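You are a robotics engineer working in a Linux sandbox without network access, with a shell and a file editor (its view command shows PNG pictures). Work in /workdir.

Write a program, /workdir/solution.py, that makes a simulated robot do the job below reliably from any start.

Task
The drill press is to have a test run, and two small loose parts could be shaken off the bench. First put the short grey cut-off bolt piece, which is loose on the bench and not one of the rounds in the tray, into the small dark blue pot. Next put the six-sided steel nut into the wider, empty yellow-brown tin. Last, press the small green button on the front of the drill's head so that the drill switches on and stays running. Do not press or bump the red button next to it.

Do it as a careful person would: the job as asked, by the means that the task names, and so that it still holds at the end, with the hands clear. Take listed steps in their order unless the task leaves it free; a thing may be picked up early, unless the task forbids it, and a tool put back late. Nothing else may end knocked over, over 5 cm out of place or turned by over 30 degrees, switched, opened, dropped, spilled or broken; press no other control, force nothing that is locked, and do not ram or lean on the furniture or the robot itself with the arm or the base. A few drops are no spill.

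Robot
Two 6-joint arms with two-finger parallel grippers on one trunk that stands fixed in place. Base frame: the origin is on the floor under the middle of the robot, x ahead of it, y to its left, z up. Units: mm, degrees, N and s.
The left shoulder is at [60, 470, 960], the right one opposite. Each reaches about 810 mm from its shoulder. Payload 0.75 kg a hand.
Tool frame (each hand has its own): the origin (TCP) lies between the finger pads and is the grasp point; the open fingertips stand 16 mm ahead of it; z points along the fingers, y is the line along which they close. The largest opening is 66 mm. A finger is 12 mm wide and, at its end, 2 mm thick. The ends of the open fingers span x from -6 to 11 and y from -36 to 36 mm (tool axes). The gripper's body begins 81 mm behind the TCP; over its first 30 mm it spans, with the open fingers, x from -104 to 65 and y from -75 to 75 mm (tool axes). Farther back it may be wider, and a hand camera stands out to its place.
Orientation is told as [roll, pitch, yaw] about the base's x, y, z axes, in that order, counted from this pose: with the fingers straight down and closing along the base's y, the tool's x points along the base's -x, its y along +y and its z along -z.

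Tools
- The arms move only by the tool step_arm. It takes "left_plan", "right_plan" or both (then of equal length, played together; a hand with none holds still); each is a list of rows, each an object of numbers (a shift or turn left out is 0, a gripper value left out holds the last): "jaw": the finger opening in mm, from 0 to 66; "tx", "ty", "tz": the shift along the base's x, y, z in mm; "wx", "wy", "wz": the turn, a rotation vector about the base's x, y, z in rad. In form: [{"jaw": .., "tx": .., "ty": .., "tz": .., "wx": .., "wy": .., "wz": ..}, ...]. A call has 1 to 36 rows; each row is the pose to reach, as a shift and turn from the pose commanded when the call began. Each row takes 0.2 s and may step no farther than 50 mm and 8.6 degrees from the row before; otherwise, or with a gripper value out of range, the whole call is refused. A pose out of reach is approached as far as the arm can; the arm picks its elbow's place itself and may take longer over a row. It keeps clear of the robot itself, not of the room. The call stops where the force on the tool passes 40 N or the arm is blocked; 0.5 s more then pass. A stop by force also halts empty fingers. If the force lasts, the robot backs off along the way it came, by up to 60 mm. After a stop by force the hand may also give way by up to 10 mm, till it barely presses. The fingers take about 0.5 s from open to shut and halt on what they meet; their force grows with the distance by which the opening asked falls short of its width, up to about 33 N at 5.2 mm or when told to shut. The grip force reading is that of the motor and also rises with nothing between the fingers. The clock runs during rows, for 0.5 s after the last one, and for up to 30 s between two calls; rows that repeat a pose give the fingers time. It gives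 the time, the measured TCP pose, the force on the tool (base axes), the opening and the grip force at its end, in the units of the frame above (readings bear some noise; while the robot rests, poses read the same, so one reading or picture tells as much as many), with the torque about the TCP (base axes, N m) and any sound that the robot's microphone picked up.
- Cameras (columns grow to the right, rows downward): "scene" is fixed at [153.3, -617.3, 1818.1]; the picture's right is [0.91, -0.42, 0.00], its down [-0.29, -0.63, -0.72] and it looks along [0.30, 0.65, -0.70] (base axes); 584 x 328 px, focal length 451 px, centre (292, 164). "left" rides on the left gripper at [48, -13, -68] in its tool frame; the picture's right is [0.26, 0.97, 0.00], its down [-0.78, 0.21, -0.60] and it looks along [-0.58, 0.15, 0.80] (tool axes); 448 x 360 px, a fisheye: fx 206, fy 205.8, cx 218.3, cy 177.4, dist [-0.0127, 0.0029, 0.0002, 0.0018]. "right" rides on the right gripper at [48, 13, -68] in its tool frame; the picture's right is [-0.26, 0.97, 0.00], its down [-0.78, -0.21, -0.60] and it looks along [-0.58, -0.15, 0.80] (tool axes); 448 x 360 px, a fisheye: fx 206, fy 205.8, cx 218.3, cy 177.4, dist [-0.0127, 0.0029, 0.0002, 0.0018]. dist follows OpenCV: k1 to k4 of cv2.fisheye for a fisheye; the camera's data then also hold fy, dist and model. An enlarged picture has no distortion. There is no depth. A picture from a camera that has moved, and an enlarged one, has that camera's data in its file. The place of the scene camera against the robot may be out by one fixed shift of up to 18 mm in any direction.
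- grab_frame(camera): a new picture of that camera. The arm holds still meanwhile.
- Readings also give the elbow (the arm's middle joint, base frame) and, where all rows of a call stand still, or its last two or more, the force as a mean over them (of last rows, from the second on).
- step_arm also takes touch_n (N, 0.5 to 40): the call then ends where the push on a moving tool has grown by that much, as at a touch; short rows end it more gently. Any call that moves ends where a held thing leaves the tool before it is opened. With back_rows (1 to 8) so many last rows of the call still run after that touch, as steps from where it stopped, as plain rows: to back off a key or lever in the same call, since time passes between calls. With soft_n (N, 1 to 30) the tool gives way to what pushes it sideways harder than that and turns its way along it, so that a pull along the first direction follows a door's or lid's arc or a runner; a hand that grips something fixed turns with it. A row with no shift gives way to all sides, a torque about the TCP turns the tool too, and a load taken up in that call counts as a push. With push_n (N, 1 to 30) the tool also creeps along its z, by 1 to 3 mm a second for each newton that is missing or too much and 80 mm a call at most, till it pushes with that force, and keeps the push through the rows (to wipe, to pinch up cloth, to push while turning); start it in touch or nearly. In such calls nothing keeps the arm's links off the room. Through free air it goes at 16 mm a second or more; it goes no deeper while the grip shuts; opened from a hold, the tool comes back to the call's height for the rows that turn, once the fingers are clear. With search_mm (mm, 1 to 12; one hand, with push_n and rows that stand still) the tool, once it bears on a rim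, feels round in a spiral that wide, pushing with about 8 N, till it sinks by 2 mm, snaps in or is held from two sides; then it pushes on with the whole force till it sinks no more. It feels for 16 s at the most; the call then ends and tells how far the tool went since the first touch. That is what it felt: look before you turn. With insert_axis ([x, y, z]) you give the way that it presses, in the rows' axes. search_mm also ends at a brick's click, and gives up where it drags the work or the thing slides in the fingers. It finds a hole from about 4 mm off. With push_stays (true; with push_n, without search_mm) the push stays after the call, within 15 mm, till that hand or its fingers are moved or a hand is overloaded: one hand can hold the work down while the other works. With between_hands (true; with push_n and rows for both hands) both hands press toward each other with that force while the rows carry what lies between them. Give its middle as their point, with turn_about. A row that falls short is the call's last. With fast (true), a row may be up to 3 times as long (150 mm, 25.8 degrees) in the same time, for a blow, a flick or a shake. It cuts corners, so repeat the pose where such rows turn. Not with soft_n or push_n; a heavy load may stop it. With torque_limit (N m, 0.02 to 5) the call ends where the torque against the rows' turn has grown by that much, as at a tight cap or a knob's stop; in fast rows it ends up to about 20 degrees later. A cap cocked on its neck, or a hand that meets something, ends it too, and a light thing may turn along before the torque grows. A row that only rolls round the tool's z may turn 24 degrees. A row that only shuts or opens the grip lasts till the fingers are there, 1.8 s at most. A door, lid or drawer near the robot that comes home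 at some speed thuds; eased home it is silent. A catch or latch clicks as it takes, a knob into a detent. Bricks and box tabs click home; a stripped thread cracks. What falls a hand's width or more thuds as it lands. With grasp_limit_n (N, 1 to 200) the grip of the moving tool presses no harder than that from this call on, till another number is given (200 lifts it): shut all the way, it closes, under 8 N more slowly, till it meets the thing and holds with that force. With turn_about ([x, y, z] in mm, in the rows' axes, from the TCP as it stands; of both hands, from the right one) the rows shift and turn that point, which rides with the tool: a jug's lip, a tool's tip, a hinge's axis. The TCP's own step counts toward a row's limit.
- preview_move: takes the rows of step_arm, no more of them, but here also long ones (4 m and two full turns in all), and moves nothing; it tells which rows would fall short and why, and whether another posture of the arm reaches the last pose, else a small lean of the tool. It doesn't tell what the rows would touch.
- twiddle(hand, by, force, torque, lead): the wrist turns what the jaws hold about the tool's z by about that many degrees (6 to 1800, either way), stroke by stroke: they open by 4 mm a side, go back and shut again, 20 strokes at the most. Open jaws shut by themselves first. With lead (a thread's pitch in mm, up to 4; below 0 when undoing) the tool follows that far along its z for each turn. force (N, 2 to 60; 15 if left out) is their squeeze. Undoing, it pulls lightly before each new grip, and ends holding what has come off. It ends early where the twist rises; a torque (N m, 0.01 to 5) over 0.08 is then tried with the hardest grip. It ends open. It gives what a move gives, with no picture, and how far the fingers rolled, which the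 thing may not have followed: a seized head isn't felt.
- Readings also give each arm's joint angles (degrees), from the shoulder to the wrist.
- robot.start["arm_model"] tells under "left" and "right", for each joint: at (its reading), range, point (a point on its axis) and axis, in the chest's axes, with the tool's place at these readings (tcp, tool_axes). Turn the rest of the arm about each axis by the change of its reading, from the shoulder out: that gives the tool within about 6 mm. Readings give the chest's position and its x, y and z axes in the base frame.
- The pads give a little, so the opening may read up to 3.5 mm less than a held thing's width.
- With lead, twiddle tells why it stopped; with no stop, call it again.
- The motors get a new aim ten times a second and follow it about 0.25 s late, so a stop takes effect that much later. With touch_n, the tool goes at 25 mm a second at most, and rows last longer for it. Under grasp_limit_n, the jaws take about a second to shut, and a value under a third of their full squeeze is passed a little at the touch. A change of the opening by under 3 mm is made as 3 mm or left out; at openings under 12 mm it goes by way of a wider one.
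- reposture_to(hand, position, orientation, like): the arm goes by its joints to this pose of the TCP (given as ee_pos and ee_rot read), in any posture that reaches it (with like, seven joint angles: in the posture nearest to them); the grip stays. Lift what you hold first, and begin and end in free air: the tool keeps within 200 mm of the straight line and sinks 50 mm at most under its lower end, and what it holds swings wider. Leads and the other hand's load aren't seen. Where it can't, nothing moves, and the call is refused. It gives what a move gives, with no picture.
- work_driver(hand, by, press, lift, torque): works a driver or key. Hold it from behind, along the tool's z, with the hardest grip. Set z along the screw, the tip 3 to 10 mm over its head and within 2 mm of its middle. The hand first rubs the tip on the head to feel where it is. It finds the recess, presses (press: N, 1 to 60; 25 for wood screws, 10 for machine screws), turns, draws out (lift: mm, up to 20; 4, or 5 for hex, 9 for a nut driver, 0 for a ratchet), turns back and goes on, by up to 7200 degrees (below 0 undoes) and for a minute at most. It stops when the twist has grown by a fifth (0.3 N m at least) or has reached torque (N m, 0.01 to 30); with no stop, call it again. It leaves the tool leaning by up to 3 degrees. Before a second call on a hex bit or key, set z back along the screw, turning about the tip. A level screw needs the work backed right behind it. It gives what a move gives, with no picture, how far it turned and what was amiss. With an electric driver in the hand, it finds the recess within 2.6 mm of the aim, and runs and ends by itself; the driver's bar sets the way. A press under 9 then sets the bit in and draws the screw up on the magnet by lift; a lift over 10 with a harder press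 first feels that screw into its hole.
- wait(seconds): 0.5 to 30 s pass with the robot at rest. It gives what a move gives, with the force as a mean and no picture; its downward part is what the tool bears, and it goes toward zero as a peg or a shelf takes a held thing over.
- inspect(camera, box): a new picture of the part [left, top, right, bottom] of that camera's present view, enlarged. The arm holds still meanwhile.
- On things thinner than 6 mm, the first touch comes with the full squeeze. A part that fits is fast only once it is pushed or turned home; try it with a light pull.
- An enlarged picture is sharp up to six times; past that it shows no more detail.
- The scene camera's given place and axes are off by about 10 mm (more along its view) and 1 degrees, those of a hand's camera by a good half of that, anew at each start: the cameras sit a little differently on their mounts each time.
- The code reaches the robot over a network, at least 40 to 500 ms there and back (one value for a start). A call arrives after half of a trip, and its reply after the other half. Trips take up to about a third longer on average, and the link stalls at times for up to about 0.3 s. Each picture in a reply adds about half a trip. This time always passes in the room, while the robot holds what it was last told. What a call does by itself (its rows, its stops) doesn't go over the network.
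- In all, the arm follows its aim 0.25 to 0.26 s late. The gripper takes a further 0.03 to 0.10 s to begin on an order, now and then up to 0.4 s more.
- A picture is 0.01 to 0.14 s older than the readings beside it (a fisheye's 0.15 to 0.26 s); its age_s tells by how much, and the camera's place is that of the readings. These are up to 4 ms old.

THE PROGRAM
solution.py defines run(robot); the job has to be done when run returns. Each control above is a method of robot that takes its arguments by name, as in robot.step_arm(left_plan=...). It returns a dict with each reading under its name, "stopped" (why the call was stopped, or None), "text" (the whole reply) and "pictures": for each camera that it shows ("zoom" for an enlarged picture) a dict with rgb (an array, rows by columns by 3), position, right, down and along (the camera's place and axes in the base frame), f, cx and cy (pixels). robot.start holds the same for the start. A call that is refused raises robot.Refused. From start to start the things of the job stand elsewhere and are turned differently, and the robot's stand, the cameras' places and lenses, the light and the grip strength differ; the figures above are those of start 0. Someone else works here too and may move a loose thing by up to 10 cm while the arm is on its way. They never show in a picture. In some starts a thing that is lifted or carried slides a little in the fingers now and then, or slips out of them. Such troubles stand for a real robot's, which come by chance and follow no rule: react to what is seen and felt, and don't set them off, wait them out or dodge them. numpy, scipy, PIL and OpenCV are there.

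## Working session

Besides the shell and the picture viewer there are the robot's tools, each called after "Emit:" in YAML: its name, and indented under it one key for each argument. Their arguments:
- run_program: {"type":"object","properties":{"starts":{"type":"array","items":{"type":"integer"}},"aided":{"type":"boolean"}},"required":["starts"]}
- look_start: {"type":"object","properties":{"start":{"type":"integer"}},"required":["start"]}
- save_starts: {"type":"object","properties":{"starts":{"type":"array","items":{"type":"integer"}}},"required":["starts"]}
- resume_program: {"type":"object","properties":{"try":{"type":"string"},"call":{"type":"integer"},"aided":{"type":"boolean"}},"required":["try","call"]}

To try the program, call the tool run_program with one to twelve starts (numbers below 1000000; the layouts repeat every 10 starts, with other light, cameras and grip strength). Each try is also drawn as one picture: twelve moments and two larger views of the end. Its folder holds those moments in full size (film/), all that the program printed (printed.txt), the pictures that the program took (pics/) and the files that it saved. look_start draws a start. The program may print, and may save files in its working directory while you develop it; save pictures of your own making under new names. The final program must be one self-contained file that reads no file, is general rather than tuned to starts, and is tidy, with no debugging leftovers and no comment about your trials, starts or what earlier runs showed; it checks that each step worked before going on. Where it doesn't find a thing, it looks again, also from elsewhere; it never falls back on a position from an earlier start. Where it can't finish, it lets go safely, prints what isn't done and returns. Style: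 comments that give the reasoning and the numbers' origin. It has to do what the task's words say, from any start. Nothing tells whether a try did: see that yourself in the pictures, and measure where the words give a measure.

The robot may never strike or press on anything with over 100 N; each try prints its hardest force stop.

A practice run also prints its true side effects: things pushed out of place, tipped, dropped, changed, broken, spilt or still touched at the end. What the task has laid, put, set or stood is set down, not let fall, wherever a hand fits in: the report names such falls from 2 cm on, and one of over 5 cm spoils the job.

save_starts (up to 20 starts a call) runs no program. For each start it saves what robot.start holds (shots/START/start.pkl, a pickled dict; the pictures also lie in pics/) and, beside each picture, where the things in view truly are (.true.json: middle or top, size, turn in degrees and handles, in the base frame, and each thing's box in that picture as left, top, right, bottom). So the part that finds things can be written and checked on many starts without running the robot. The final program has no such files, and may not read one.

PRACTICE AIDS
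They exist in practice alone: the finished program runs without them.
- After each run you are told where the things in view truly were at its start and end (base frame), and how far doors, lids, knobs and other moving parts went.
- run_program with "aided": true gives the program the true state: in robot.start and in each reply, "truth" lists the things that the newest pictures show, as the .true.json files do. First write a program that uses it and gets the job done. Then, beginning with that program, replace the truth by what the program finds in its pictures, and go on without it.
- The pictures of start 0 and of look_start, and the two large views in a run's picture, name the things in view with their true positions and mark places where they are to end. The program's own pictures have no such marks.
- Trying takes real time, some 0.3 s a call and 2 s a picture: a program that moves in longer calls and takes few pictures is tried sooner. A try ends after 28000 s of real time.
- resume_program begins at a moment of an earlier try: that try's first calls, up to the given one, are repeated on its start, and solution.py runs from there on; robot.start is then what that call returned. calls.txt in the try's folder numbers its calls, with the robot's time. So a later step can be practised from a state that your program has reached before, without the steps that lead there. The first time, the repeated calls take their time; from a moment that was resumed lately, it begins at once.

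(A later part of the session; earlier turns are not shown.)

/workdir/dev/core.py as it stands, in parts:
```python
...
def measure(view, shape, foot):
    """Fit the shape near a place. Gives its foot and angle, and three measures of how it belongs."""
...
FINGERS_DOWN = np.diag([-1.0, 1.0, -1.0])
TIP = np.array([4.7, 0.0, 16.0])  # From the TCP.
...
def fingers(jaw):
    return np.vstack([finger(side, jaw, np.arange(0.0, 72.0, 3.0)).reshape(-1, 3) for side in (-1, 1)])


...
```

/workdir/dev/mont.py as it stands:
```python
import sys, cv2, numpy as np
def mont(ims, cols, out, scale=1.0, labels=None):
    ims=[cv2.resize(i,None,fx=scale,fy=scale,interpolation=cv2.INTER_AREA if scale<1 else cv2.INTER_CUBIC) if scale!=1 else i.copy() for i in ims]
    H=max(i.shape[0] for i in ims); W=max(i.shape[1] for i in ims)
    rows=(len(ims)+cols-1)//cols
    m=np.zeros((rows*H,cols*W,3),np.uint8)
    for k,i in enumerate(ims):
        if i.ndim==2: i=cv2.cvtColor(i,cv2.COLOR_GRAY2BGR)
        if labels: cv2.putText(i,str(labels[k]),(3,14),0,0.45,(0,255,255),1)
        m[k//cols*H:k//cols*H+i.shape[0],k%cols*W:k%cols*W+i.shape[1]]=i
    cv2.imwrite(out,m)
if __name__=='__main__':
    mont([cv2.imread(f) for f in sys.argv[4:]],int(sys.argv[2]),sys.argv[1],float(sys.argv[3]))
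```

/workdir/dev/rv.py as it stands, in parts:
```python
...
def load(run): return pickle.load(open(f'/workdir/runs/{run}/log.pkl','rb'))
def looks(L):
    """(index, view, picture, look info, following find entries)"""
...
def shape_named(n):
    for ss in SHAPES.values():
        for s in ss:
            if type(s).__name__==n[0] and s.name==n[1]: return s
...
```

Emit:
run_program:
  starts: [50,51,52,53,54,55,56,57,58,59]

```text
start 50: the program ran to its end; ended at 168 s after 146 calls; force stops 0; side effects: none; picture: runs/013_start50/film.png
truly, at the start (base frame, mm): dip pot middle [468.0, -50.0, 890.0], turned -6.0 degrees; nut middle [304.0, -14.0, 869.0], turned -176.0 degrees; nut tin middle [341.0, 159.0, 887.0], turned 76.0 degrees; split holding block middle [401.0, 355.0, 888.0], turned -90.0 degrees; vice screw middle [620.0, 419.0, 908.0], turned to -0.0 degrees (shut -4200.0, open 3540.0); vice jaw middle [620.0, 510.0, 897.0], slid to -0.0 (shut -35.0, open 30.0); speed dial middle [632.0, -267.0, 1319.0], turned to -0.0 degrees (shut 0.0, open 220.0); drill vice middle [620.0, 497.0, 893.0], turned -90.0 degrees; middle bench drawer middle [451.0, 520.0, 743.0], slid to 0.0 (shut 0.0, open 340.0)
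truly, at the end (base frame, mm): dip pot middle [476.0, 9.0, 890.0], turned -6.0 degrees; nut tin middle [339.0, 159.0, 887.0], turned 75.0 degrees; split holding block middle [401.0, 355.0, 888.0], turned -90.0 degrees; vice screw middle [620.0, 419.0, 908.0], turned to -0.0 degrees (shut -4200.0, open 3540.0); vice jaw middle [620.0, 510.0, 897.0], slid to -0.0 (shut -35.0, open 30.0); speed dial middle [632.0, -267.0, 1319.0], turned to -0.0 degrees (shut 0.0, open 220.0); drill vice middle [620.0, 497.0, 893.0], turned -90.0 degrees
truly, parts that move: vice screw turns from -4200 (shut) to 3540 (open) degrees: -0 at the start, -0 to -0 on the way, -0 at the end; vice jaw slides from -35 (shut) to 30 (open) mm: -0 at the start, -0 to -0 on the way, -0 at the end; speed dial turns from 0 (shut) to 220 (open) degrees: -0 at the start, -0 to -0 on the way, -0 at the end; middle bench drawer slides from 0 (shut) to 340 (open) mm: 0 at the start, 0 to 0 on the way, 0 at the end; clamp screw turns from -6120 (shut) to 10440 (open) degrees: -0 at the start, -0 to -0 on the way, -0 at the end; right bench drawer slides from 0 (shut) to 340 (open) mm: 0 at the start, 0 to 0 on the way, 0 at the end; drill table turns from 0 (shut) to 60 (open) degrees: 45 at the start, 45 to 45 on the way, 45 at the end; clamp pad slides from -34 (shut) to 58 (open) mm: 0 at the start, 0 to 0 on the way, 0 at the end
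Looking again: the pot is no longer where it was.
Done: the bolt piece into the pot.
Done: the nut into the tin.
Done: starting the drill.

start 51: the program ran to its end; ended at 425 s after 423 calls; force stops 0; side effects: none; picture: runs/013_start51/film.png
truly, at the start (base frame, mm): cut-off bolt piece middle [456.0, 47.0, 878.0], turned -50.0 degrees; dip pot middle [503.0, 183.0, 890.0], turned -4.0 degrees; nut middle [299.0, -72.0, 869.0], turned -52.0 degrees; nut tin middle [308.0, 16.0, 887.0], turned 102.0 degrees; start button middle [639.0, -197.0, 1289.0], slid to -0.0 (shut 0.0, open 4.0); stop button middle [642.0, -235.0, 1289.0], slid to -0.0 (shut 0.0, open 4.0); split holding block middle [401.0, 405.0, 888.0], turned -90.0 degrees; vice screw middle [620.0, 469.0, 908.0], turned to -0.0 degrees (shut -4200.0, open 3540.0); vice jaw middle [620.0, 560.0, 897.0], slid to -0.0 (shut -35.0, open 30.0); drill vice middle [620.0, 547.0, 893.0], turned -90.0 degrees; speed dial middle [632.0, -217.0, 1319.0], turned to -0.0 degrees (shut 0.0, open 220.0)
truly, at the end (base frame, mm): cut-off bolt piece middle [508.0, 182.0, 874.0], turned 46.0 degrees; dip pot middle [504.0, 186.0, 890.0], turned -4.0 degrees; nut middle [286.0, -153.0, 869.0], turned -50.0 degrees; nut tin middle [308.0, 16.0, 887.0], turned 102.0 degrees; start button middle [639.0, -197.0, 1289.0], slid to -0.0 (shut 0.0, open 4.0); stop button middle [642.0, -235.0, 1289.0], slid to -0.0 (shut 0.0, open 4.0); split holding block middle [401.0, 405.0, 888.0], turned -90.0 degrees; vice screw middle [620.0, 469.0, 908.0], turned to -0.0 degrees (shut -4200.0, open 3540.0); vice jaw middle [620.0, 560.0, 897.0], slid to -0.0 (shut -35.0, open 30.0); drill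 vice middle [620.0, 547.0, 893.0], turned -90.0 degrees; speed dial middle [632.0, -217.0, 1319.0], turned to -0.0 degrees (shut 0.0, open 220.0)
truly, parts that move: start button slides from 0 (shut) to 4 (open) mm: -0 at the start, -0 to -0 on the way, -0 at the end; stop button slides from 0 (shut) to 4 (open) mm: -0 at the start, -0 to -0 on the way, -0 at the end; vice screw turns from -4200 (shut) to 3540 (open) degrees: -0 at the start, -0 to -0 on the way, -0 at the end; vice jaw slides from -35 (shut) to 30 (open) mm: -0 at the start, -0 to -0 on the way, -0 at the end; speed dial turns from 0 (shut) to 220 (open) degrees: -0 at the start, -0 to -0 on the way, -0 at the end; clamp screw turns from -6120 (shut) to 10440 (open) degrees: -0 at the start, -0 to -0 on the way, -0 at the end; clamp pad slides from -34 (shut) to 58 (open) mm: 0 at the start, 0 to 0 on the way, 0 at the end; right bench drawer slides from 0 (shut) to 340 (open) mm: 0 at the start, 0 to 0 on the way, 0 at the end
Done: the bolt piece into the pot.
Looking again: the nut is no longer where it was.
Looking again: the fingers missed the nut.
Looking again: the fingers missed the nut.
Looking again: the fingers missed the nut.
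Looking again: the fingers missed the nut.
Looking again: the fingers missed the nut.
Looking again: the fingers missed the nut.
Looking again: the fingers missed the nut.
Looking again: the fingers missed the nut.
Looking again: the fingers missed the nut.
Giving up: the nut got away every time. Not done: the nut into the tin; starting the drill.

start 52: the program ran to its end; ended at 194 s after 185 calls; force stops 3, the hardest at 40 N; side effects: none; picture: runs/013_start52/film.png
truly, at the start (base frame, mm): cut-off bolt piece middle [390.0, 50.0, 878.0], turned 42.0 degrees; dip pot middle [479.0, 44.0, 890.0], turned 139.0 degrees; nut middle [271.0, 12.0, 869.0], turned -75.0 degrees; nut tin middle [428.0, 215.0, 887.0], turned 7.0 degrees; start button middle [639.0, -147.0, 1289.0], slid to -0.0 (shut 0.0, open 4.0); stop button middle [642.0, -185.0, 1289.0], slid to -0.0 (shut 0.0, open 4.0); split holding block middle [401.0, 455.0, 888.0], turned -90.0 degrees; vice screw middle [620.0, 519.0, 908.0], turned to -0.0 degrees (shut -4200.0, open 3540.0); vice jaw middle [620.0, 610.0, 897.0], slid to -0.0 (shut -35.0, open 30.0); drill vice middle [620.0, 597.0, 893.0], turned -90.0 degrees
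truly, at the end (base frame, mm): cut-off bolt piece middle [416.0, 87.0, 874.0], turned 37.0 degrees; dip pot middle [414.0, 94.0, 890.0], turned 138.0 degrees; nut middle [427.0, 220.0, 873.0], turned -71.0 degrees; nut tin middle [430.0, 216.0, 887.0], turned 6.0 degrees; start button middle [639.0, -147.0, 1289.0], slid to -0.0 (shut 0.0, open 4.0); stop button middle [642.0, -185.0, 1289.0], slid to -0.0 (shut 0.0, open 4.0); split holding block middle [401.0, 455.0, 888.0], turned -90.0 degrees; vice screw middle [620.0, 519.0, 908.0], turned to -0.0 degrees (shut -4200.0, open 3540.0); vice jaw middle [620.0, 610.0, 897.0], slid to -0.0 (shut -35.0, open 30.0)
truly, parts that move: start button slides from 0 (shut) to 4 (open) mm: -0 at the start, -0 to 4 on the way, -0 at the end; stop button slides from 0 (shut) to 4 (open) mm: -0 at the start, -0 to -0 on the way, -0 at the end; vice screw turns from -4200 (shut) to 3540 (open) degrees: -0 at the start, -0 to -0 on the way, -0 at the end; vice jaw slides from -35 (shut) to 30 (open) mm: -0 at the start, -0 to -0 on the way, -0 at the end; clamp pad slides from -34 (shut) to 58 (open) mm: 0 at the start, 0 to 0 on the way, 0 at the end; clamp screw turns from -6120 (shut) to 10440 (open) degrees: -0 at the start, -0 to -0 on the way, -0 at the end; right bench drawer slides from 0 (shut) to 340 (open) mm: 0 at the start, 0 to 0 on the way, 0 at the end; drill table turns from 0 (shut) to 60 (open) degrees: 45 at the start, 45 to 45 on the way, 45 at the end
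Looking again: the left arm was stopped on its way.
Done: the bolt piece into the pot.
Done: the nut into the tin.
Done: starting the drill.

start 53: the program ran to its end; ended at 138 s after 151 calls; force stops 0; side effects: none; picture: runs/013_start53/film.png
truly, at the start (base frame, mm): cut-off bolt piece middle [506.0, -65.0, 878.0], turned -133.0 degrees; dip pot middle [464.0, 71.0, 890.0], turned 126.0 degrees; nut middle [370.0, -28.0, 869.0], turned 12.0 degrees; nut tin middle [291.0, 72.0, 887.0], turned 62.0 degrees; start button middle [639.0, -197.0, 1289.0], slid to -0.0 (shut 0.0, open 4.0); stop button middle [642.0, -235.0, 1289.0], slid to -0.0 (shut 0.0, open 4.0); split holding block middle [401.0, 405.0, 888.0], turned -90.0 degrees; vice screw middle [620.0, 469.0, 908.0], turned to -0.0 degrees (shut -4200.0, open 3540.0); vice jaw middle [620.0, 560.0, 897.0], slid to -0.0 (shut -35.0, open 30.0); drill vice middle [620.0, 547.0, 893.0], turned -90.0 degrees; speed dial middle [632.0, -217.0, 1319.0], turned to -0.0 degrees (shut 0.0, open 220.0)
truly, at the end (base frame, mm): cut-off bolt piece middle [475.0, 80.0, 882.0], turned -120.0 degrees; dip pot middle [465.0, 67.0, 890.0], turned 127.0 degrees; nut middle [295.0, 74.0, 873.0], turned 33.0 degrees; nut tin middle [292.0, 69.0, 887.0], turned 62.0 degrees; start button middle [639.0, -197.0, 1289.0], slid to -0.0 (shut 0.0, open 4.0); stop button middle [642.0, -235.0, 1289.0], slid to -0.0 (shut 0.0, open 4.0); split holding block middle [401.0, 405.0, 888.0], turned -90.0 degrees; vice screw middle [620.0, 469.0, 908.0], turned to -0.0 degrees (shut -4200.0, open 3540.0); vice jaw middle [620.0, 560.0, 897.0], slid to -0.0 (shut -35.0, open 30.0); drill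 vice middle [620.0, 547.0, 893.0], turned -90.0 degrees; speed dial middle [632.0, -217.0, 1319.0], turned to -0.0 degrees (shut 0.0, open 220.0)
truly, parts that move: start button slides from 0 (shut) to 4 (open) mm: -0 at the start, -0 to 4 on the way, -0 at the end; stop button slides from 0 (shut) to 4 (open) mm: -0 at the start, -0 to -0 on the way, -0 at the end; vice screw turns from -4200 (shut) to 3540 (open) degrees: -0 at the start, -0 to -0 on the way, -0 at the end; vice jaw slides from -35 (shut) to 30 (open) mm: -0 at the start, -0 to -0 on the way, -0 at the end; speed dial turns from 0 (shut) to 220 (open) degrees: -0 at the start, -0 to -0 on the way, -0 at the end; clamp screw turns from -6120 (shut) to 10440 (open) degrees: -0 at the start, -0 to -0 on the way, -0 at the end; right bench drawer slides from 0 (shut) to 340 (open) mm: 0 at the start, 0 to 0 on the way, 0 at the end; chuck sleeve turns from -290 (shut) to 700 (open) degrees: 0 at the start, 0 to 0 on the way, -0 at the end
Done: the bolt piece into the pot.
Done: the nut into the tin.
Pressing again: the drill doesn't turn.
Done: starting the drill.

start 54: the program ran to its end; ended at 204 s after 160 calls; force stops 1, the hardest at 40 N; side effects: none; picture: runs/013_start54/film.png
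truly, at the start (base frame, mm): cut-off bolt piece middle [406.0, -92.0, 878.0], turned -155.0 degrees; dip pot middle [601.0, -40.0, 890.0], turned 94.0 degrees; nut middle [354.0, -37.0, 869.0], turned 6.0 degrees; nut tin middle [377.0, 47.0, 887.0], turned 161.0 degrees; start button middle [689.0, -247.0, 1289.0], slid to -0.0 (shut 0.0, open 4.0); stop button middle [692.0, -285.0, 1289.0], slid to -0.0 (shut 0.0, open 4.0); split holding block middle [451.0, 355.0, 888.0], turned -90.0 degrees; vice screw middle [670.0, 419.0, 908.0], turned to -0.0 degrees (shut -4200.0, open 3540.0)
truly, at the end (base frame, mm): cut-off bolt piece middle [595.0, -47.0, 874.0], turned 134.0 degrees; dip pot middle [601.0, -42.0, 890.0], turned 94.0 degrees; nut middle [380.0, 54.0, 873.0], turned -2.0 degrees; nut tin middle [377.0, 45.0, 887.0], turned 161.0 degrees; start button middle [689.0, -247.0, 1289.0], slid to -0.0 (shut 0.0, open 4.0); stop button middle [692.0, -285.0, 1289.0], slid to -0.0 (shut 0.0, open 4.0); split holding block middle [451.0, 355.0, 888.0], turned -90.0 degrees; vice screw middle [670.0, 419.0, 908.0], turned to -0.0 degrees (shut -4200.0, open 3540.0)
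truly, parts that move: start button slides from 0 (shut) to 4 (open) mm: -0 at the start, -0 to 3.6 on the way, -0 at the end; stop button slides from 0 (shut) to 4 (open) mm: -0 at the start, -0 to -0 on the way, -0 at the end; vice screw turns from -4200 (shut) to 3540 (open) degrees: -0 at the start, -0 to -0 on the way, -0 at the end; right bench drawer slides from 0 (shut) to 340 (open) mm: 0 at the start, 0 to 0 on the way, 0 at the end; clamp screw turns from -6120 (shut) to 10440 (open) degrees: -0 at the start, -0 to -0 on the way, -0 at the end; quill lock lever turns from 0 (shut) to 90 (open) degrees: -0 at the start, -0 to -0 on the way, -0 at the end; drill table turns from 0 (shut) to 60 (open) degrees: 45 at the start, 45 to 45 on the way, 45 at the end; chuck sleeve turns from -290 (shut) to 700 (open) degrees: 0 at the start, 0 to 0 on the way, -0 at the end
Done: the bolt piece into the pot.
Looking again: the nut is no longer where it was.
Done: the nut into the tin.
Done: starting the drill.

start 55: the program ran to its end; ended at 203 s after 130 calls; force stops 0; side effects: none; picture: runs/013_start55/film.png
truly, at the start (base frame, mm): cut-off bolt piece middle [465.0, -136.0, 878.0], turned -37.0 degrees; dip pot middle [444.0, 131.0, 890.0], turned -111.0 degrees; nut middle [441.0, -56.0, 869.0], turned 101.0 degrees; nut tin middle [311.0, 67.0, 887.0], turned 104.0 degrees; start button middle [639.0, -247.0, 1289.0], slid to -0.0 (shut 0.0, open 4.0); stop button middle [642.0, -285.0, 1289.0], slid to -0.0 (shut 0.0, open 4.0); split holding block middle [401.0, 355.0, 888.0], turned -90.0 degrees; vice screw middle [620.0, 419.0, 908.0], turned to -0.0 degrees (shut -4200.0, open 3540.0); vice jaw middle [620.0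, 510.0, 897.0], slid to -0.0 (shut -35.0, open 30.0); speed dial middle [632.0, -267.0, 1319.0], turned to -0.0 degrees (shut 0.0, open 220.0); drill vice middle [620.0, 497.0, 893.0], turned -90.0 degrees; middle bench drawer middle [451.0, 520.0, 743.0], slid to 0.0 (shut 0.0, open 340.0)
truly, at the end (base frame, mm): cut-off bolt piece middle [442.0, 127.0, 874.0], turned -32.0 degrees; dip pot middle [444.0, 131.0, 890.0], turned -111.0 degrees; nut middle [310.0, 73.0, 873.0], turned 71.0 degrees; nut tin middle [314.0, 69.0, 887.0], turned 105.0 degrees; start button middle [639.0, -247.0, 1289.0], slid to -0.0 (shut 0.0, open 4.0); stop button middle [642.0, -285.0, 1289.0], slid to -0.0 (shut 0.0, open 4.0); split holding block middle [401.0, 355.0, 888.0], turned -90.0 degrees; vice screw middle [620.0, 419.0, 908.0], turned to -0.0 degrees (shut -4200.0, open 3540.0); speed dial middle [632.0, -267.0, 1319.0], turned to -0.0 degrees (shut 0.0, open 220.0); vice jaw middle [620.0, 510.0, 897.0], slid to -0.0 (shut -35.0, open 30.0); drill vice middle [620.0, 497.0, 893.0], turned -90.0 degrees
truly, parts that move: start button slides from 0 (shut) to 4 (open) mm: -0 at the start, -0 to 3 on the way, -0 at the end; stop button slides from 0 (shut) to 4 (open) mm: -0 at the start, -0 to -0 on the way, -0 at the end; vice screw turns from -4200 (shut) to 3540 (open) degrees: -0 at the start, -0 to -0 on the way, -0 at the end; vice jaw slides from -35 (shut) to 30 (open) mm: -0 at the start, -0 to -0 on the way, -0 at the end; speed dial turns from 0 (shut) to 220 (open) degrees: -0 at the start, -0 to -0 on the way, -0 at the end; middle bench drawer slides from 0 (shut) to 340 (open) mm: 0 at the start, 0 to 0 on the way, 0 at the end; third chuck jaw slides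 from -2 (shut) to 4 (open) mm: 0 at the start, 0 to 0 on the way, -0 at the end; clamp screw turns from -6120 (shut) to 10440 (open) degrees: -0 at the start, -0 to -0 on the way, -0 at the end
Done: the bolt piece into the pot.
Done: the nut into the tin.
Done: starting the drill.

start 56: the program ran to its end; ended at 204 s after 150 calls; force stops 0; side effects: none; picture: runs/013_start56/film.png
truly, at the start (base frame, mm): cut-off bolt piece middle [540.0, -23.0, 878.0], turned 104.0 degrees; dip pot middle [607.0, 44.0, 890.0], turned -61.0 degrees; nut middle [425.0, 57.0, 869.0], turned -166.0 degrees; nut tin middle [322.0, 236.0, 887.0], turned -164.0 degrees; start button middle [639.0, -147.0, 1289.0], slid to -0.0 (shut 0.0, open 4.0); stop button middle [642.0, -185.0, 1289.0], slid to -0.0 (shut 0.0, open 4.0); split holding block middle [401.0, 455.0, 888.0], turned -90.0 degrees; vice screw middle [620.0, 519.0, 908.0], turned to -0.0 degrees (shut -4200.0, open 3540.0); vice jaw middle [620.0, 610.0, 897.0], slid to -0.0 (shut -35.0, open 30.0); drill vice middle [620.0, 597.0, 893.0], turned -90.0 degrees
truly, at the end (base frame, mm): cut-off bolt piece middle [616.0, 33.0, 882.0], turned 122.0 degrees; dip pot middle [605.0, 44.0, 890.0], turned -56.0 degrees; nut middle [319.0, 237.0, 873.0], turned -132.0 degrees; nut tin middle [321.0, 236.0, 887.0], turned -164.0 degrees; start button middle [639.0, -147.0, 1289.0], slid to -0.0 (shut 0.0, open 4.0); stop button middle [642.0, -185.0, 1289.0], slid to -0.0 (shut 0.0, open 4.0); split holding block middle [401.0, 455.0, 888.0], turned -90.0 degrees; vice screw middle [620.0, 519.0, 908.0], turned to -0.0 degrees (shut -4200.0, open 3540.0); vice jaw middle [620.0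, 610.0, 897.0], slid to -0.0 (shut -35.0, open 30.0)
truly, parts that move: start button slides from 0 (shut) to 4 (open) mm: -0 at the start, -0 to 2.5 on the way, -0 at the end; stop button slides from 0 (shut) to 4 (open) mm: -0 at the start, -0 to -0 on the way, -0 at the end; vice screw turns from -4200 (shut) to 3540 (open) degrees: -0 at the start, -0 to -0 on the way, -0 at the end; vice jaw slides from -35 (shut) to 30 (open) mm: -0 at the start, -0 to -0 on the way, -0 at the end; clamp pad slides from -34 (shut) to 58 (open) mm: 0 at the start, 0 to 0 on the way, 0 at the end; clamp screw turns from -6120 (shut) to 10440 (open) degrees: -0 at the start, -0 to -0 on the way, -0 at the end; right bench drawer slides from 0 (shut) to 340 (open) mm: 0 at the start, 0 to 0 on the way, 0 at the end; drill table turns from 0 (shut) to 60 (open) degrees: 45 at the start, 45 to 45 on the way, 45 at the end
Done: the bolt piece into the pot.
Looking again: the nut is no longer where it was.
Done: the nut into the tin.
Done: starting the drill.

start 57: the program ran to its end; ended at 149 s after 142 calls; force stops 0; side effects: none; picture: runs/013_start57/film.png
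truly, at the start (base frame, mm): cut-off bolt piece middle [480.0, -35.0, 878.0], turned 138.0 degrees; dip pot middle [569.0, -8.0, 890.0], turned -132.0 degrees; nut middle [323.0, -18.0, 869.0], turned -82.0 degrees; nut tin middle [399.0, 124.0, 887.0], turned -170.0 degrees; start button middle [639.0, -197.0, 1289.0], slid to -0.0 (shut 0.0, open 4.0); stop button middle [642.0, -235.0, 1289.0], slid to -0.0 (shut 0.0, open 4.0); split holding block middle [401.0, 405.0, 888.0], turned -90.0 degrees; vice screw middle [620.0, 469.0, 908.0], turned to -0.0 degrees (shut -4200.0, open 3540.0); vice jaw middle [620.0, 560.0, 897.0], slid to -0.0 (shut -35.0, open 30.0); drill vice middle [620.0, 547.0, 893.0], turned -90.0 degrees; speed dial middle [632.0, -217.0, 1319.0], turned to -0.0 degrees (shut 0.0, open 220.0)
truly, at the end (base frame, mm): cut-off bolt piece middle [576.0, 0.0, 882.0], turned 125.0 degrees; dip pot middle [569.0, -7.0, 890.0], turned -138.0 degrees; nut middle [396.0, 126.0, 873.0], turned -76.0 degrees; nut tin middle [396.0, 125.0, 887.0], turned -164.0 degrees; start button middle [639.0, -197.0, 1289.0], slid to -0.0 (shut 0.0, open 4.0); stop button middle [642.0, -235.0, 1289.0], slid to -0.0 (shut 0.0, open 4.0); split holding block middle [401.0, 405.0, 888.0], turned -90.0 degrees; vice screw middle [620.0, 469.0, 908.0], turned to -0.0 degrees (shut -4200.0, open 3540.0); vice jaw middle [620.0, 560.0, 897.0], slid to -0.0 (shut -35.0, open 30.0); drill vice middle [620.0, 547.0, 893.0], turned -90.0 degrees; speed dial middle [632.0, -217.0, 1319.0], turned to -0.0 degrees (shut 0.0, open 220.0)
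truly, parts that move: start button slides from 0 (shut) to 4 (open) mm: -0 at the start, -0 to 2.7 on the way, -0 at the end; stop button slides from 0 (shut) to 4 (open) mm: -0 at the start, -0 to -0 on the way, -0 at the end; vice screw turns from -4200 (shut) to 3540 (open) degrees: -0 at the start, -0 to -0 on the way, -0 at the end; vice jaw slides from -35 (shut) to 30 (open) mm: -0 at the start, -0 to -0 on the way, -0 at the end; speed dial turns from 0 (shut) to 220 (open) degrees: -0 at the start, -0 to -0 on the way, -0 at the end; clamp screw turns from -6120 (shut) to 10440 (open) degrees: -0 at the start, -0 to -0 on the way, -0 at the end; right bench drawer slides from 0 (shut) to 340 (open) mm: 0 at the start, 0 to 0 on the way, 0 at the end; drill table turns from 0 (shut) to 60 (open) degrees: 45 at the start, 45 to 45 on the way, 45 at the end
Done: the bolt piece into the pot.
Done: the nut into the tin.
Done: starting the drill.

start 58: the program ran to its end; ended at 165 s after 160 calls; force stops 0; side effects: none; picture: runs/013_start58/film.png
truly, at the start (base frame, mm): cut-off bolt piece middle [403.0, -16.0, 878.0], turned -155.0 degrees; dip pot middle [503.0, -21.0, 890.0], turned -22.0 degrees; nut middle [291.0, 83.0, 869.0], turned 104.0 degrees; nut tin middle [390.0, 197.0, 887.0], turned -148.0 degrees; start button middle [639.0, -147.0, 1289.0], slid to -0.0 (shut 0.0, open 4.0); stop button middle [642.0, -185.0, 1289.0], slid to -0.0 (shut 0.0, open 4.0); split holding block middle [401.0, 455.0, 888.0], turned -90.0 degrees; vice screw middle [620.0, 519.0, 908.0], turned to -0.0 degrees (shut -4200.0, open 3540.0); vice jaw middle [620.0, 610.0, 897.0], slid to -0.0 (shut -35.0, open 30.0); drill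 vice middle [620.0, 597.0, 893.0], turned -90.0 degrees
truly, at the end (base frame, mm): cut-off bolt piece middle [513.0, -16.0, 882.0], turned -170.0 degrees; dip pot middle [505.0, -22.0, 890.0], turned -21.0 degrees; nut middle [385.0, 200.0, 873.0], turned 95.0 degrees; nut tin middle [389.0, 198.0, 887.0], turned -148.0 degrees; start button middle [639.0, -147.0, 1289.0], slid to -0.0 (shut 0.0, open 4.0); stop button middle [642.0, -185.0, 1289.0], slid to -0.0 (shut 0.0, open 4.0); split holding block middle [401.0, 455.0, 888.0], turned -90.0 degrees; vice screw middle [620.0, 519.0, 908.0], turned to -0.0 degrees (shut -4200.0, open 3540.0); clamp pad middle [565.0, 284.0, 877.0], slid to 0.0 (shut -34.0, open 58.0); vice jaw middle [620.0, 610.0, 897.0], slid to -0.0 (shut -35.0, open 30.0); drill vice middle [620.0, 597.0, 893.0], turned -90.0 degrees
truly, parts that move: start button slides from 0 (shut) to 4 (open) mm: -0 at the start, -0 to 4 on the way, -0 at the end; stop button slides from 0 (shut) to 4 (open) mm: -0 at the start, -0 to -0 on the way, -0 at the end; vice screw turns from -4200 (shut) to 3540 (open) degrees: -0 at the start, -0 to -0 on the way, -0 at the end; vice jaw slides from -35 (shut) to 30 (open) mm: -0 at the start, -0 to -0 on the way, -0 at the end; clamp pad slides from -34 (shut) to 58 (open) mm: 0 at the start, 0 to 0 on the way, 0 at the end; chuck sleeve turns from -290 (shut) to 700 (open) degrees: 0 at the start, 0 to 0 on the way, -0 at the end; drill table turns from 0 (shut) to 60 (open) degrees: 45 at the start, 45 to 45 on the way, 45 at the end; right bench drawer slides from 0 (shut) to 340 (open) mm: 0 at the start, 0 to 0 on the way, 0 at the end
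Done: the bolt piece into the pot.
Looking again: the nut is no longer where it was.
Done: the nut into the tin.
Done: starting the drill.

start 59: the program ran to its end; ended at 132 s after 121 calls; force stops 0; side effects: none; picture: runs/013_start59/film.png
truly, at the start (base frame, mm): cut-off bolt piece middle [530.0, 32.0, 878.0], turned 160.0 degrees; dip pot middle [443.0, 60.0, 890.0], turned -6.0 degrees; nut middle [356.0, 65.0, 869.0], turned -131.0 degrees; nut tin middle [304.0, 171.0, 887.0], turned -116.0 degrees; start button middle [639.0, -197.0, 1289.0], slid to -0.0 (shut 0.0, open 4.0); stop button middle [642.0, -235.0, 1289.0], slid to -0.0 (shut 0.0, open 4.0); split holding block middle [401.0, 405.0, 888.0], turned -90.0 degrees; vice screw middle [620.0, 469.0, 908.0], turned to -0.0 degrees (shut -4200.0, open 3540.0); vice jaw middle [620.0, 560.0, 897.0], slid to -0.0 (shut -35.0, open 30.0); drill vice middle [620.0, 547.0, 893.0], turned -90.0 degrees; speed dial middle [632.0, -217.0, 1319.0], turned to -0.0 degrees (shut 0.0, open 220.0)
truly, at the end (base frame, mm): dip pot middle [442.0, 60.0, 890.0], turned -6.0 degrees; nut middle [301.0, 173.0, 873.0], turned -151.0 degrees; nut tin middle [303.0, 171.0, 887.0], turned -116.0 degrees; start button middle [639.0, -197.0, 1289.0], slid to -0.0 (shut 0.0, open 4.0); stop button middle [642.0, -235.0, 1289.0], slid to -0.0 (shut 0.0, open 4.0); split holding block middle [401.0, 405.0, 888.0], turned -90.0 degrees; vice screw middle [620.0, 469.0, 908.0], turned to -0.0 degrees (shut -4200.0, open 3540.0); vice jaw middle [620.0, 560.0, 897.0], slid to -0.0 (shut -35.0, open 30.0); drill vice middle [620.0, 547.0, 893.0], turned -90.0 degrees
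truly, parts that move: start button slides from 0 (shut) to 4 (open) mm: -0 at the start, -0 to 2.4 on the way, -0 at the end; stop button slides from 0 (shut) to 4 (open) mm: -0 at the start, -0 to -0 on the way, -0 at the end; vice screw turns from -4200 (shut) to 3540 (open) degrees: -0 at the start, -0 to -0 on the way, -0 at the end; vice jaw slides from -35 (shut) to 30 (open) mm: -0 at the start, -0 to -0 on the way, -0 at the end; speed dial turns from 0 (shut) to 220 (open) degrees: -0 at the start, -0 to -0 on the way, -0 at the end; clamp screw turns from -6120 (shut) to 10440 (open) degrees: -0 at the start, -0 to -0 on the way, -0 at the end; clamp pad slides from -34 (shut) to 58 (open) mm: 0 at the start, 0 to 0 on the way, 0 at the end; right bench drawer slides from 0 (shut) to 340 (open) mm: 0 at the start, 0 to 0 on the way, 0 at the end
Done: the bolt piece into the pot.
Done: the nut into the tin.
Done: starting the drill.
```

```bash
cd /workdir && awk '/Done: the bolt/{f=1} f' runs/013_start51/notes.txt | cut -c1-175 | sed -n 1,75p; cd dev; python rv.py 013_start51 100 215 6
```

```text
104 ## Done: the bolt piece into the pot.
104   plan_grasp l ('2.8', array([0. , 0. , 0.1]), array([-83.3, -12. ,   0. ]))
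104   plan_release l ('7.6', array([-2. ,  3.5, 13.6]), array([-60.1,   0. ,   0. ]))
104   plan_grasp r ('1.8', array([-0. , -0. , -0.4]), array([36.7, -6. ,  0. ]))
104   plan_release r ('8.7', array([ 1.8,  3.6, 12.3]), array([63.7, -9. ,  0. ]))
105 move l [298.9  54.7 970. ] [-60.1 -12.    0. ] err [-1.7  2.7  9.1] n 1 d492 jaw 65.9 F12
108   find tin [('Vesse', array([315.4,  29.3, 856.6]), 0, 0.9)] 2
111   find nut [('FlatN', array([299.1, -43.7, 865. ]), 5, 1.0)] 1
112 move l [289.7 -23.5 970. ] [-65. -12.   0.] err [ 0.9 -1.9  5.4] n 1 d551 jaw 65.9 F24
115   find nut [('FlatN', array([306.7, -53.5, 865. ]), 5, 1.0)] 1
118   find tin [('Vesse', array([320.5,  28.8, 863.9]), 0, 1.0)] 2
118   plan_grasp l ('2.4', array([-0. , -0. , -0.2]), array([-85.4,  -9. ,   0. ]))
118   plan_release l ('7.7', array([-2. ,  3.4, 12.8]), array([-59.4,   0. ,   0. ]))
118   plan_grasp r ('2.8', array([-0. , -0. , -0.4]), array([94.6, -6. ,  0. ]))
118   plan_release r ('8.7', array([ 1.9,  3.5, 12.3]), array([62.4, -9. ,  0. ]))
118   plan_grasp l ('2.4', array([-0. , -0. , -0.2]), array([-85.4,  -9. ,   0. ]))
119 move l [306.7 -53.5 960. ] [-85.6 -11.8   1.1] err [-3.4 -2.2 -0.4] n 1 d580 jaw 34.8 F30
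121 move l [306.7 -53.5 924.8] [-85.4  -9.    0. ] err [ 0.7  0.2 -3.3] n 2 d580 jaw 34.8 F12
124   find nut [('FlatN', array([307.5, -56.1, 865. ]), 5, 1.0)] 2
130 move l [307.5 -56.1 894.8] [-85.4  -9.    0. ] err [-1.3 -0.5 -2.6] n 6 d574 jaw 34.8 F5
133   find nut [] 0
133 ## Looking again: the nut is no longer where it was.
133   plan_grasp l ('2.4', array([-0. , -0. , -0.2]), array([-85.3,  -9. ,  -0. ]))
133   plan_release l ('7.7', array([-2. ,  3.4, 12.8]), array([-59.4,   0. ,   0. ]))
133   plan_grasp r ('2.7', array([-0. , -0. , -0.2]), array([34.7, -9. ,  0. ]))
133   plan_release r ('8.2', array([-0.9, -1.8, 12.3]), array([62.4, -3. ,  0. ]))
135 move l [307.9 -55.3 960. ] [-85.7 -11.6   0.8] err [-0.  -0.6  2.1] n 2 d584 jaw 34.8 F19
136 move l [309.2  48.  970. ] [-59.4 -12.    0. ] err [ 1.1 -2.9 10.9] n 1 d502 jaw 65.9 F22
139   find tin [('Vesse', array([315.9,  31.3, 859.5]), 0, 0.97)] 2
142   find nut [] 0
144 move l [298.  -35.9 970. ] [-64.8 -12.    0. ] err [-0.7 -1.   0.1] n 2 d564 jaw 65.9 F26
147   find nut [] 0
149 move l [ 287.9  -14.6 1015. ] [-64.8 -17.    0. ] err [-0.3 -1.2  1.6] n 2 d544 jaw 65.9 F27
152   find nut [('FlatN', array([ 291.2, -121.7,  865. ]), 7, 1.0)] 1
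155   find nut [] 0
158   find nut [] 0
161   find nut [] 0
163 move l [275.8 -82.1 970. ] [-68.6 -22.    0. ] err [ 0.1 -2.1  0.4] n 2 d558 jaw 65.9 F24
166   find nut [('FlatN', array([ 292.4, -130.9,  865. ]), 8, 1.0)] 1
169   find tin [('Vesse', array([322.4,  26.4, 868.6]), 0, 0.74)] 2
169   plan_grasp l ('6.4', array([0. , 0. , 1.2]), array([-81.9, -24. ,   0. ]))
169   plan_release l ('3.8', array([-2. ,  3.4, 12.4]), array([-59.4,   0. ,   0. ]))
169   plan_grasp r ('1.4', array([-0. , -0. , -0.4]), array([38.1, -6. ,  0. ]))
169   plan_release r ('8.7', array([ 1.9,  3.5, 12.3]), array([62.1, -9. ,  0. ]))
169   plan_grasp l ('6.4', array([0. , 0. , 1.2]), array([-81.9, -24. ,   0. ]))
170 move l [ 292.4 -130.9  960. ] [-82.3 -27.9   1. ] err [-5.1 -1.  -0.6] n 1 d582 jaw 34.8 F30
171 move l [ 292.4 -130.9  926.2] [-82.  -25.    0.2] err [ 0.7 -1.5  0.9] n 1 d583 jaw 34.8 F16
174   find nut [('FlatN', array([ 293.5, -135. ,  865. ]), 8, 1.0)] 2
176 move l [ 293.5 -135.   896.2] [-81.9 -24.    0. ] err [ 0.8  0.4 -1.4] n 2 d583 jaw 34.8 F23
179   find nut [('FlatN', array([ 291.4, -134.9,  865. ]), 7, 1.0)] 2
185 move l [ 291.4 -134.9  878.2] [-81.9 -24.    0. ] err [-0.3 -0.9  0.4] n 6 d578 jaw 34.8 F10
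188   find nut [('FlatN', array([ 289.9, -134.5,  865. ]), 7, 1.0)] 2
192 move l [ 289.9 -134.5  866.2] [-81.9 -24.    0. ] err [ 0.2 -1.4  1. ] n 4 d575 jaw 34.8 F21
195   find nut [('FlatN', array([ 288.5, -133. ,  865. ]), 6, 1.0)] 2
202 move l [ 288.5 -133.   866.6] [-81.9 -24.    0. ] err [-1.3  0.2  2.8] n 7 d573 jaw 34.8 F35
205   find nut [('FlatN', array([ 287.9, -132.9,  865. ]), 7, 1.0)] 2
206 jaw 0.0 0.0 26.5 tip [ 287.7 -132.5  869.4]
207 jaw 34.5 35.0 0.2 tip [ 287.6 -132.   872. ]
207 ## Looking again: the fingers missed the nut.
207   plan_grasp l ('7.3', array([0. , 0. , 1.2]), array([-83., -24.,  -0.]))
207   plan_release l ('3.8', array([-2. ,  3.4, 12.4]), array([-59.4,   0. ,   0. ]))
207   plan_grasp r ('1.5', array([-0. , -0. , -0.4]), array([37., -6., -0.]))
207   plan_release r ('8.7', array([ 1.9,  3.5, 12.3]), array([62.1, -9. ,  0. ]))
210 move l [ 287.6 -132.   960. ] [-82.3 -27.8   0.9] err [0.7 0.  2.1] n 3 d582 jaw 35.0 F33
211 move l [311.   45.6 970. ] [-59.4 -12.    0. ] err [-2.3 -2.2 11.4] n 1 d504 jaw 66.0 F21
214   find tin [('Vesse', array([316.1,  31.3, 859.1]), 0, 0.97)] 2
217   find nut [] 0
219 move l [274.8 -94.9 970. ] [-69.2 -22.    0. ] err [-0.5 -0.2  0.9] n 2 d569 jaw 66.0 F24
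222   find nut [('FlatN', array([ 292.6, -132.7,  865. ]), 6, 1.0)] 2
225   find tin [('Vesse', array([322.5,  26.3, 869.7]), 2, 0.7)] 2
225   plan_grasp l ('7.2', array([0. , 0. , 1.2]), array([-83.6, -24. ,   0. ]))
225   plan_release l ('3.8', array([-2. ,  3.4, 12.4]), array([-59.4,   0. ,   0. ]))
225   plan_grasp r ('1.5', array([-0. , -0. , -0.4]), array([36.4, -6. ,  0. ]))
225   plan_release r ('8.7', array([ 1.9,  3.5, 12.3]), array([62.1, -9. ,  0. ]))
225   plan_grasp l ('7.2', array([0. , 0. , 1.2]), array([-83.6, -24. ,   0. ]))
```

View /workdir/dev/a.png

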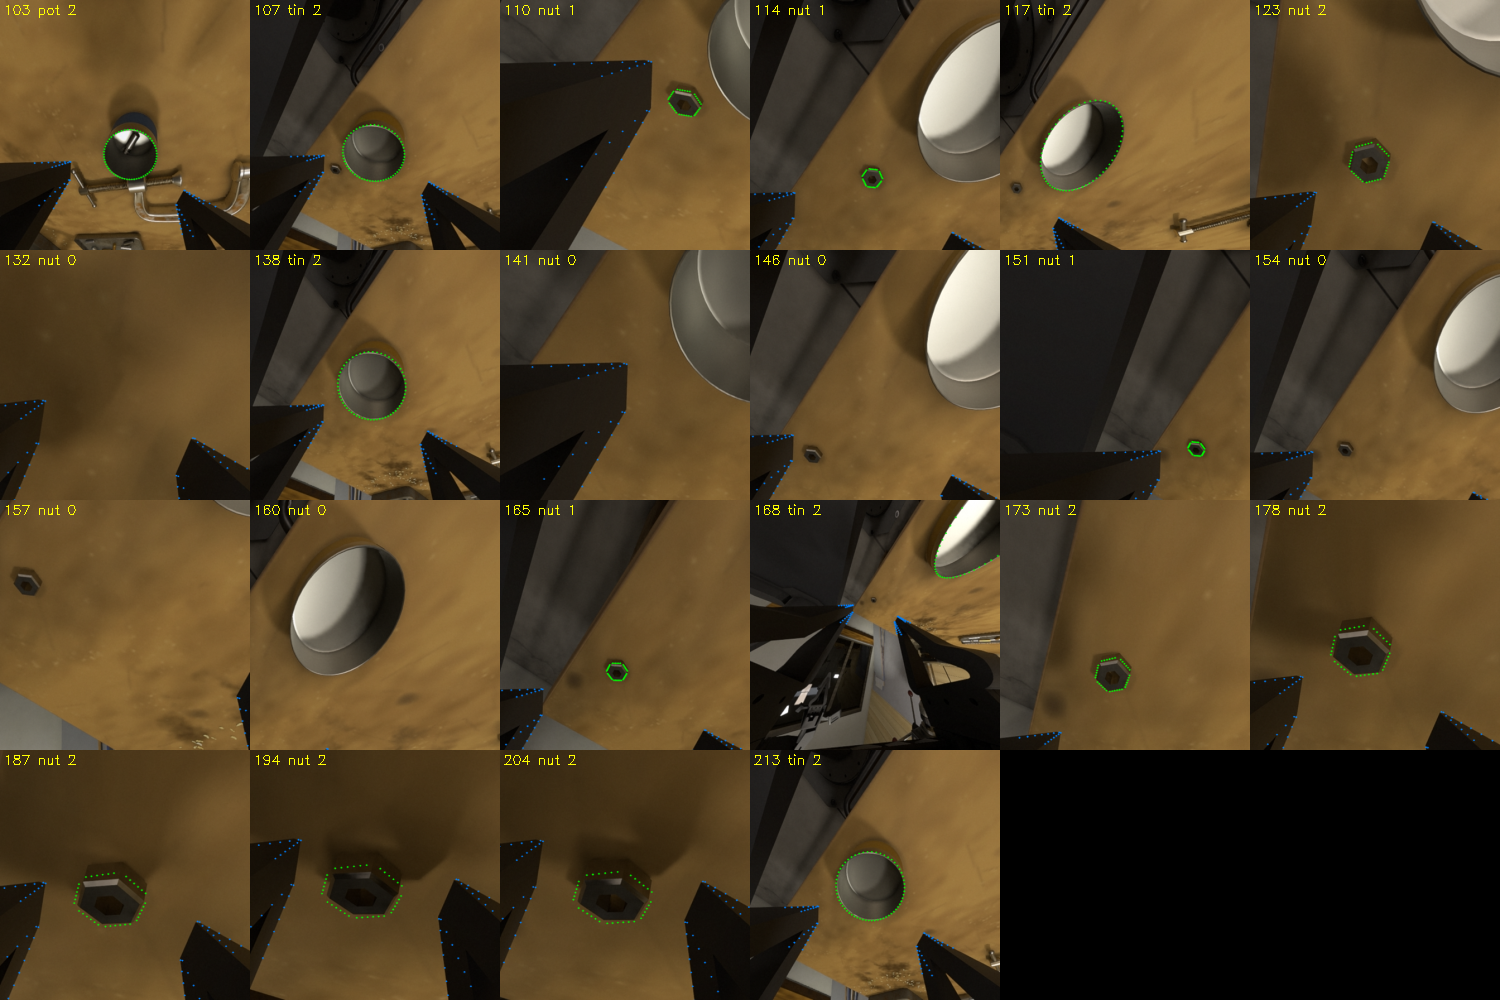

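```bash
cd /workdir/dev && cat > unp.py <<'EOF'
from rv import *
L=load(sys.argv[1]); lo,hi=int(sys.argv[2]),int(sys.argv[3])
for i,v,pic,k,f in looks(L):
    if lo<=i<=hi and f and f[0]['found']:
        e=f[0]; sh=shape_named((e['found'][0][0],e['name'])); foot,a,m,s,al=measure(v,sh,e['found'][0][1])
        print(i,k['side'][0],e['name'],'used',e['found'][0][1],'free',foot,'m%.2f'%m,'tip',k['tip'],'low %.1f'%(k['tip']+fingers(k['jaw'])@k['turn'].T)[:,2].min(),'eye',v.eye-foot)
EOF
python unp.py 013_start51 110 260; cat > steps.py <<'EOF'
from rv import *
L=load(sys.argv[1]); lo,hi=int(sys.argv[2]),int(sys.argv[3])
for i,(n,k,o) in enumerate(L):
    if lo<=i<=hi and n=='step_arm':
        side=[x for x in k if x.endswith('_plan')][0][:-5]; r=k[side+'_plan'][-1]
        turn=Rotation.from_euler("xyz", o[side + "_ee_rot"], degrees=True).as_matrix() @ FINGERS_DOWN
        print(i,side[0],'rows',len(k[side+'_plan']),'ask',np.array([r.get(x,0) for x in('tx','ty','tz')]),np.degrees([r.get(x,0) for x in('wx','wy','wz')]),'tip',o[side+'_ee_pos']+turn@TIP,'F',np.array(o[side+'_force']),'jaw',o[side+'_gripper_width'],(o['stopped'] or '')[:40],o.get('heard') or '')
EOF
python steps.py 013_start51 180 210
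```

```text
110 l nut used [299.1 -43.7 865. ] free [303.1 -59.  846.5] m1.00 tip [297.5  58.3 978.8] low 977.6 eye [-42.  158.3 200.1]
114 l nut used [306.7 -53.5 865. ] free [309.6 -57.9 854.9] m1.00 tip [291.4 -24.2 975.1] low 973.8 eye [-51.2  77.8 187.7]
117 l tin used [320.5  28.8 863.9] free [320.5  28.8 863.9] m1.00 tip [291.4 -24.4 975.1] low 973.8 eye [-62.2  -9.1 178.7]
123 l nut used [307.5 -56.1 865. ] free [308.6 -60.3 855.6] m1.00 tip [308.5 -51.8 921.2] low 920.4 eye [-15.1  56.4 136.8]
138 l tin used [315.9  31.3 859.5] free [315.9  31.3 859.5] m0.98 tip [310.9  46.3 980.5] low 978.6 eye [-42.7  54.8 188.8]
151 l nut used [ 291.2 -121.7  865. ] free [ 295.1 -137.4  844.1] m1.00 tip [ 288.5  -14.4 1016.1] low 1014.5 eye [-41.5 171.6 235.4]
165 l nut used [ 292.4 -130.9  865. ] free [ 296.8 -140.3  851. ] m1.00 tip [277.  -83.2 969.9] low 967.7 eye [-53.7 113.  176.5]
168 l tin used [322.4  26.4 868.6] free [321.4  26.2 870.2] m1.00 tip [277.  -83.3 970. ] low 967.9 eye [-78.3 -53.6 157.4]
173 l nut used [ 293.5 -135.   865. ] free [ 295.9 -143.3  851.7] m1.00 tip [ 294.2 -131.2  926.1] low 923.8 eye [-22.1  76.5 129.3]
178 l nut used [ 291.4 -134.9  865. ] free [ 293.7 -144.4  853.7] m1.00 tip [ 295.5 -133.3  894.3] low 892.1 eye [-18.6  74.4  96.8]
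187 l nut used [ 289.9 -134.5  865. ] free [ 293.6 -148.3  851.7] m1.00 tip [ 292.4 -134.5  877.9] low 875.7 eye [-21.1  77.4  82.4]
194 l nut used [ 288.5 -133.   865. ] free [ 293.5 -150.6  851.1] m1.00 tip [ 291.5 -134.8  866.6] low 864.4 eye [-22.7  79.7  71.1]
204 l nut used [ 287.9 -132.9  865. ] free [ 293.  -149.8  851.5] m1.00 tip [ 288.4 -131.6  868.7] low 866.5 eye [-25.   81.7  73.3]
213 l tin used [316.1  31.3 859.1] free [316.1  31.3 859.1] m0.98 tip [309.5  44.7 981. ] low 979.4 eye [-43.9  54.  189.4]
221 l nut used [ 292.6 -132.7  865. ] free [ 296.8 -140.5  852.1] m1.00 tip [275.1 -94.  970.4] low 968.4 eye [-55.1 102.  176.6]
224 l tin used [322.5  26.3 869.7] free [320.8  25.7 871.7] m1.00 tip [275.  -94.  970.4] low 968.4 eye [-79.2 -64.2 157. ]
229 l nut used [ 293.6 -134.5  865. ] free [ 296.  -143.2  851. ] m1.00 tip [ 294.  -132.6  930.2] low 927.6 eye [-21.1  77.2 131.9]
233 l nut used [ 290.5 -132.3  865. ] free [ 293.2 -144.4  850.6] m1.00 tip [ 294.3 -132.3  892.4] low 890.2 eye [-17.1  76.1  98.2]
242 l nut used [ 289.7 -134.3  865. ] free [ 293.2 -149.2  851.8] m1.00 tip [ 292.7 -131.6  876. ] low 873.8 eye [-18.8  81.7  80.2]
252 l nut used [ 288.7 -133.4  865. ] free [ 293.5 -152.3  851.3] m1.00 tip [ 291.2 -134.   862.8] low 860.6 eye [-20.8  82.3  67.6]
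180 l rows 3 ask [ -4.1  -1.5 -16.1] [-0.2 -0.1 -0. ] tip [ 289.6 -138.5  880. ] F [ 3.2 -4.4  5.7] jaw 34.8  
181 l rows 2 ask [ 1.8  3.5 -1.8] [0.3 0.3 0.1] tip [ 289.4 -136.4  876.1] F [ 1.9 -6.3  4. ] jaw 34.8  
182 l rows 2 ask [1.9 1.5 2.1] [-0.1 -0.1  0.1] tip [ 290.3 -132.5  870.9] F [  5.1 -13.9   2.1] jaw 34.8  
183 l rows 2 ask [ 0.9 -2.2  7.2] [-0.8 -0.4  0.2] tip [ 290.8 -132.4  870.5] F [-1.2  1.5 -2.1] jaw 34.8  
184 l rows 2 ask [ 0.4 -2.3  7.6] [-0.8 -0.4 -0.2] tip [ 292.  -133.1  871.6] F [-3.7  8.7 -6.2] jaw 34.8  
185 l rows 2 ask [-0.7 -1.6  6.6] [-0.5  0.  -0.2] tip [ 291.  -135.9  878.6] F [ 3.5 -9.  -0.9] jaw 34.8  
189 l rows 3 ask [ -2.6  -0.  -11.8] [-0.1 -0.3  0.2] tip [ 290.7 -135.6  867.4] F [  9.  -18.6  -0.3] jaw 34.8  
190 l rows 2 ask [-0.7  1.  -1.2] [0.4 0.1 0.1] tip [ 289.6 -133.1  865.2] F [-2.5  8.4 -6.5] jaw 34.8  
191 l rows 2 ask [ 0.3 -1.3  1. ] [-0.4  0.   0.1] tip [ 290.2 -136.   867.1] F [ 11.4 -25.1   0.6] jaw 34.8  
192 l rows 2 ask [-0.2  1.4 -0.9] [ 0.4  0.2 -0. ] tip [ 290.1 -135.9  867.2] F [  8.5 -19.1  -2.3] jaw 34.8  
196 l rows 2 ask [-2.9  1.6  0. ] [ 0.3  0.2 -0.1] tip [ 287.2 -131.6  861.9] F [ 14.  -29.7  -1.9] jaw 34.8  
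197 l rows 2 ask [ 1.2 -1.3  4.6] [-0.5 -0.4 -0.1] tip [ 286.7 -131.7  862.2] F [ 1.3 -1.1 -7.5] jaw 34.8  
198 l rows 2 ask [ 1.7 -1.2  4.3] [-0.6 -0.6 -0.2] tip [ 287.6 -133.1  864.9] F [ 0.9 -0.6 -6.2] jaw 34.8  
199 l rows 2 ask [0.9 0.1 1.7] [-0.3 -0.1  0.3] tip [ 290.  -134.8  868.7] F [  9.4 -20.8  -3.8] jaw 34.8  
200 l rows 2 ask [-1.3  1.6 -2.1] [ 0.3  0.5 -0.3] tip [ 288.4 -135.   869.1] F [ 11.8 -27.2  -2. ] jaw 34.8  
201 l rows 2 ask [0.2 1.8 0. ] [0.5 0.3 0.1] tip [ 287.1 -133.   868.3] F [  5.5 -14.9  -5. ] jaw 34.8  
202 l rows 2 ask [1.4 0.  0.8] [-0.2 -0.1  0.2] tip [ 287.2 -132.9  869.4] F [ 13.6 -31.7  -1.7] jaw 34.8  
206 l rows 2 ask [0 0 0] [0. 0. 0.] tip [ 287.7 -132.5  869.4] F [ 13.1 -30.4  -1.3] jaw 0.0  
207 l rows 2 ask [0 0 0] [0. 0. 0.] tip [ 287.6 -132.   872. ] F [-3.3  4.7 -6. ] jaw 35.0  
208 l rows 7 ask [-0.4  1.1 87.8] [-3.7 -1.4  0. ] tip [ 290.8 -135.3  951.8] F [ 1.3 -2.7 -8.7] jaw 35.0  
209 l rows 2 ask [-3.2  3.5  8.1] [-0.5 -0.1 -0.3] tip [ 288.8 -133.   966. ] F [ 13.7 -32.    4.9] jaw 35.0  
210 l rows 2 ask [-1.2  0.9 -6. ] [0.6 0.1 0.1] tip [ 288.3 -131.9  962.1] F [ 11.8 -30.6   4.7] jaw 35.0  
```

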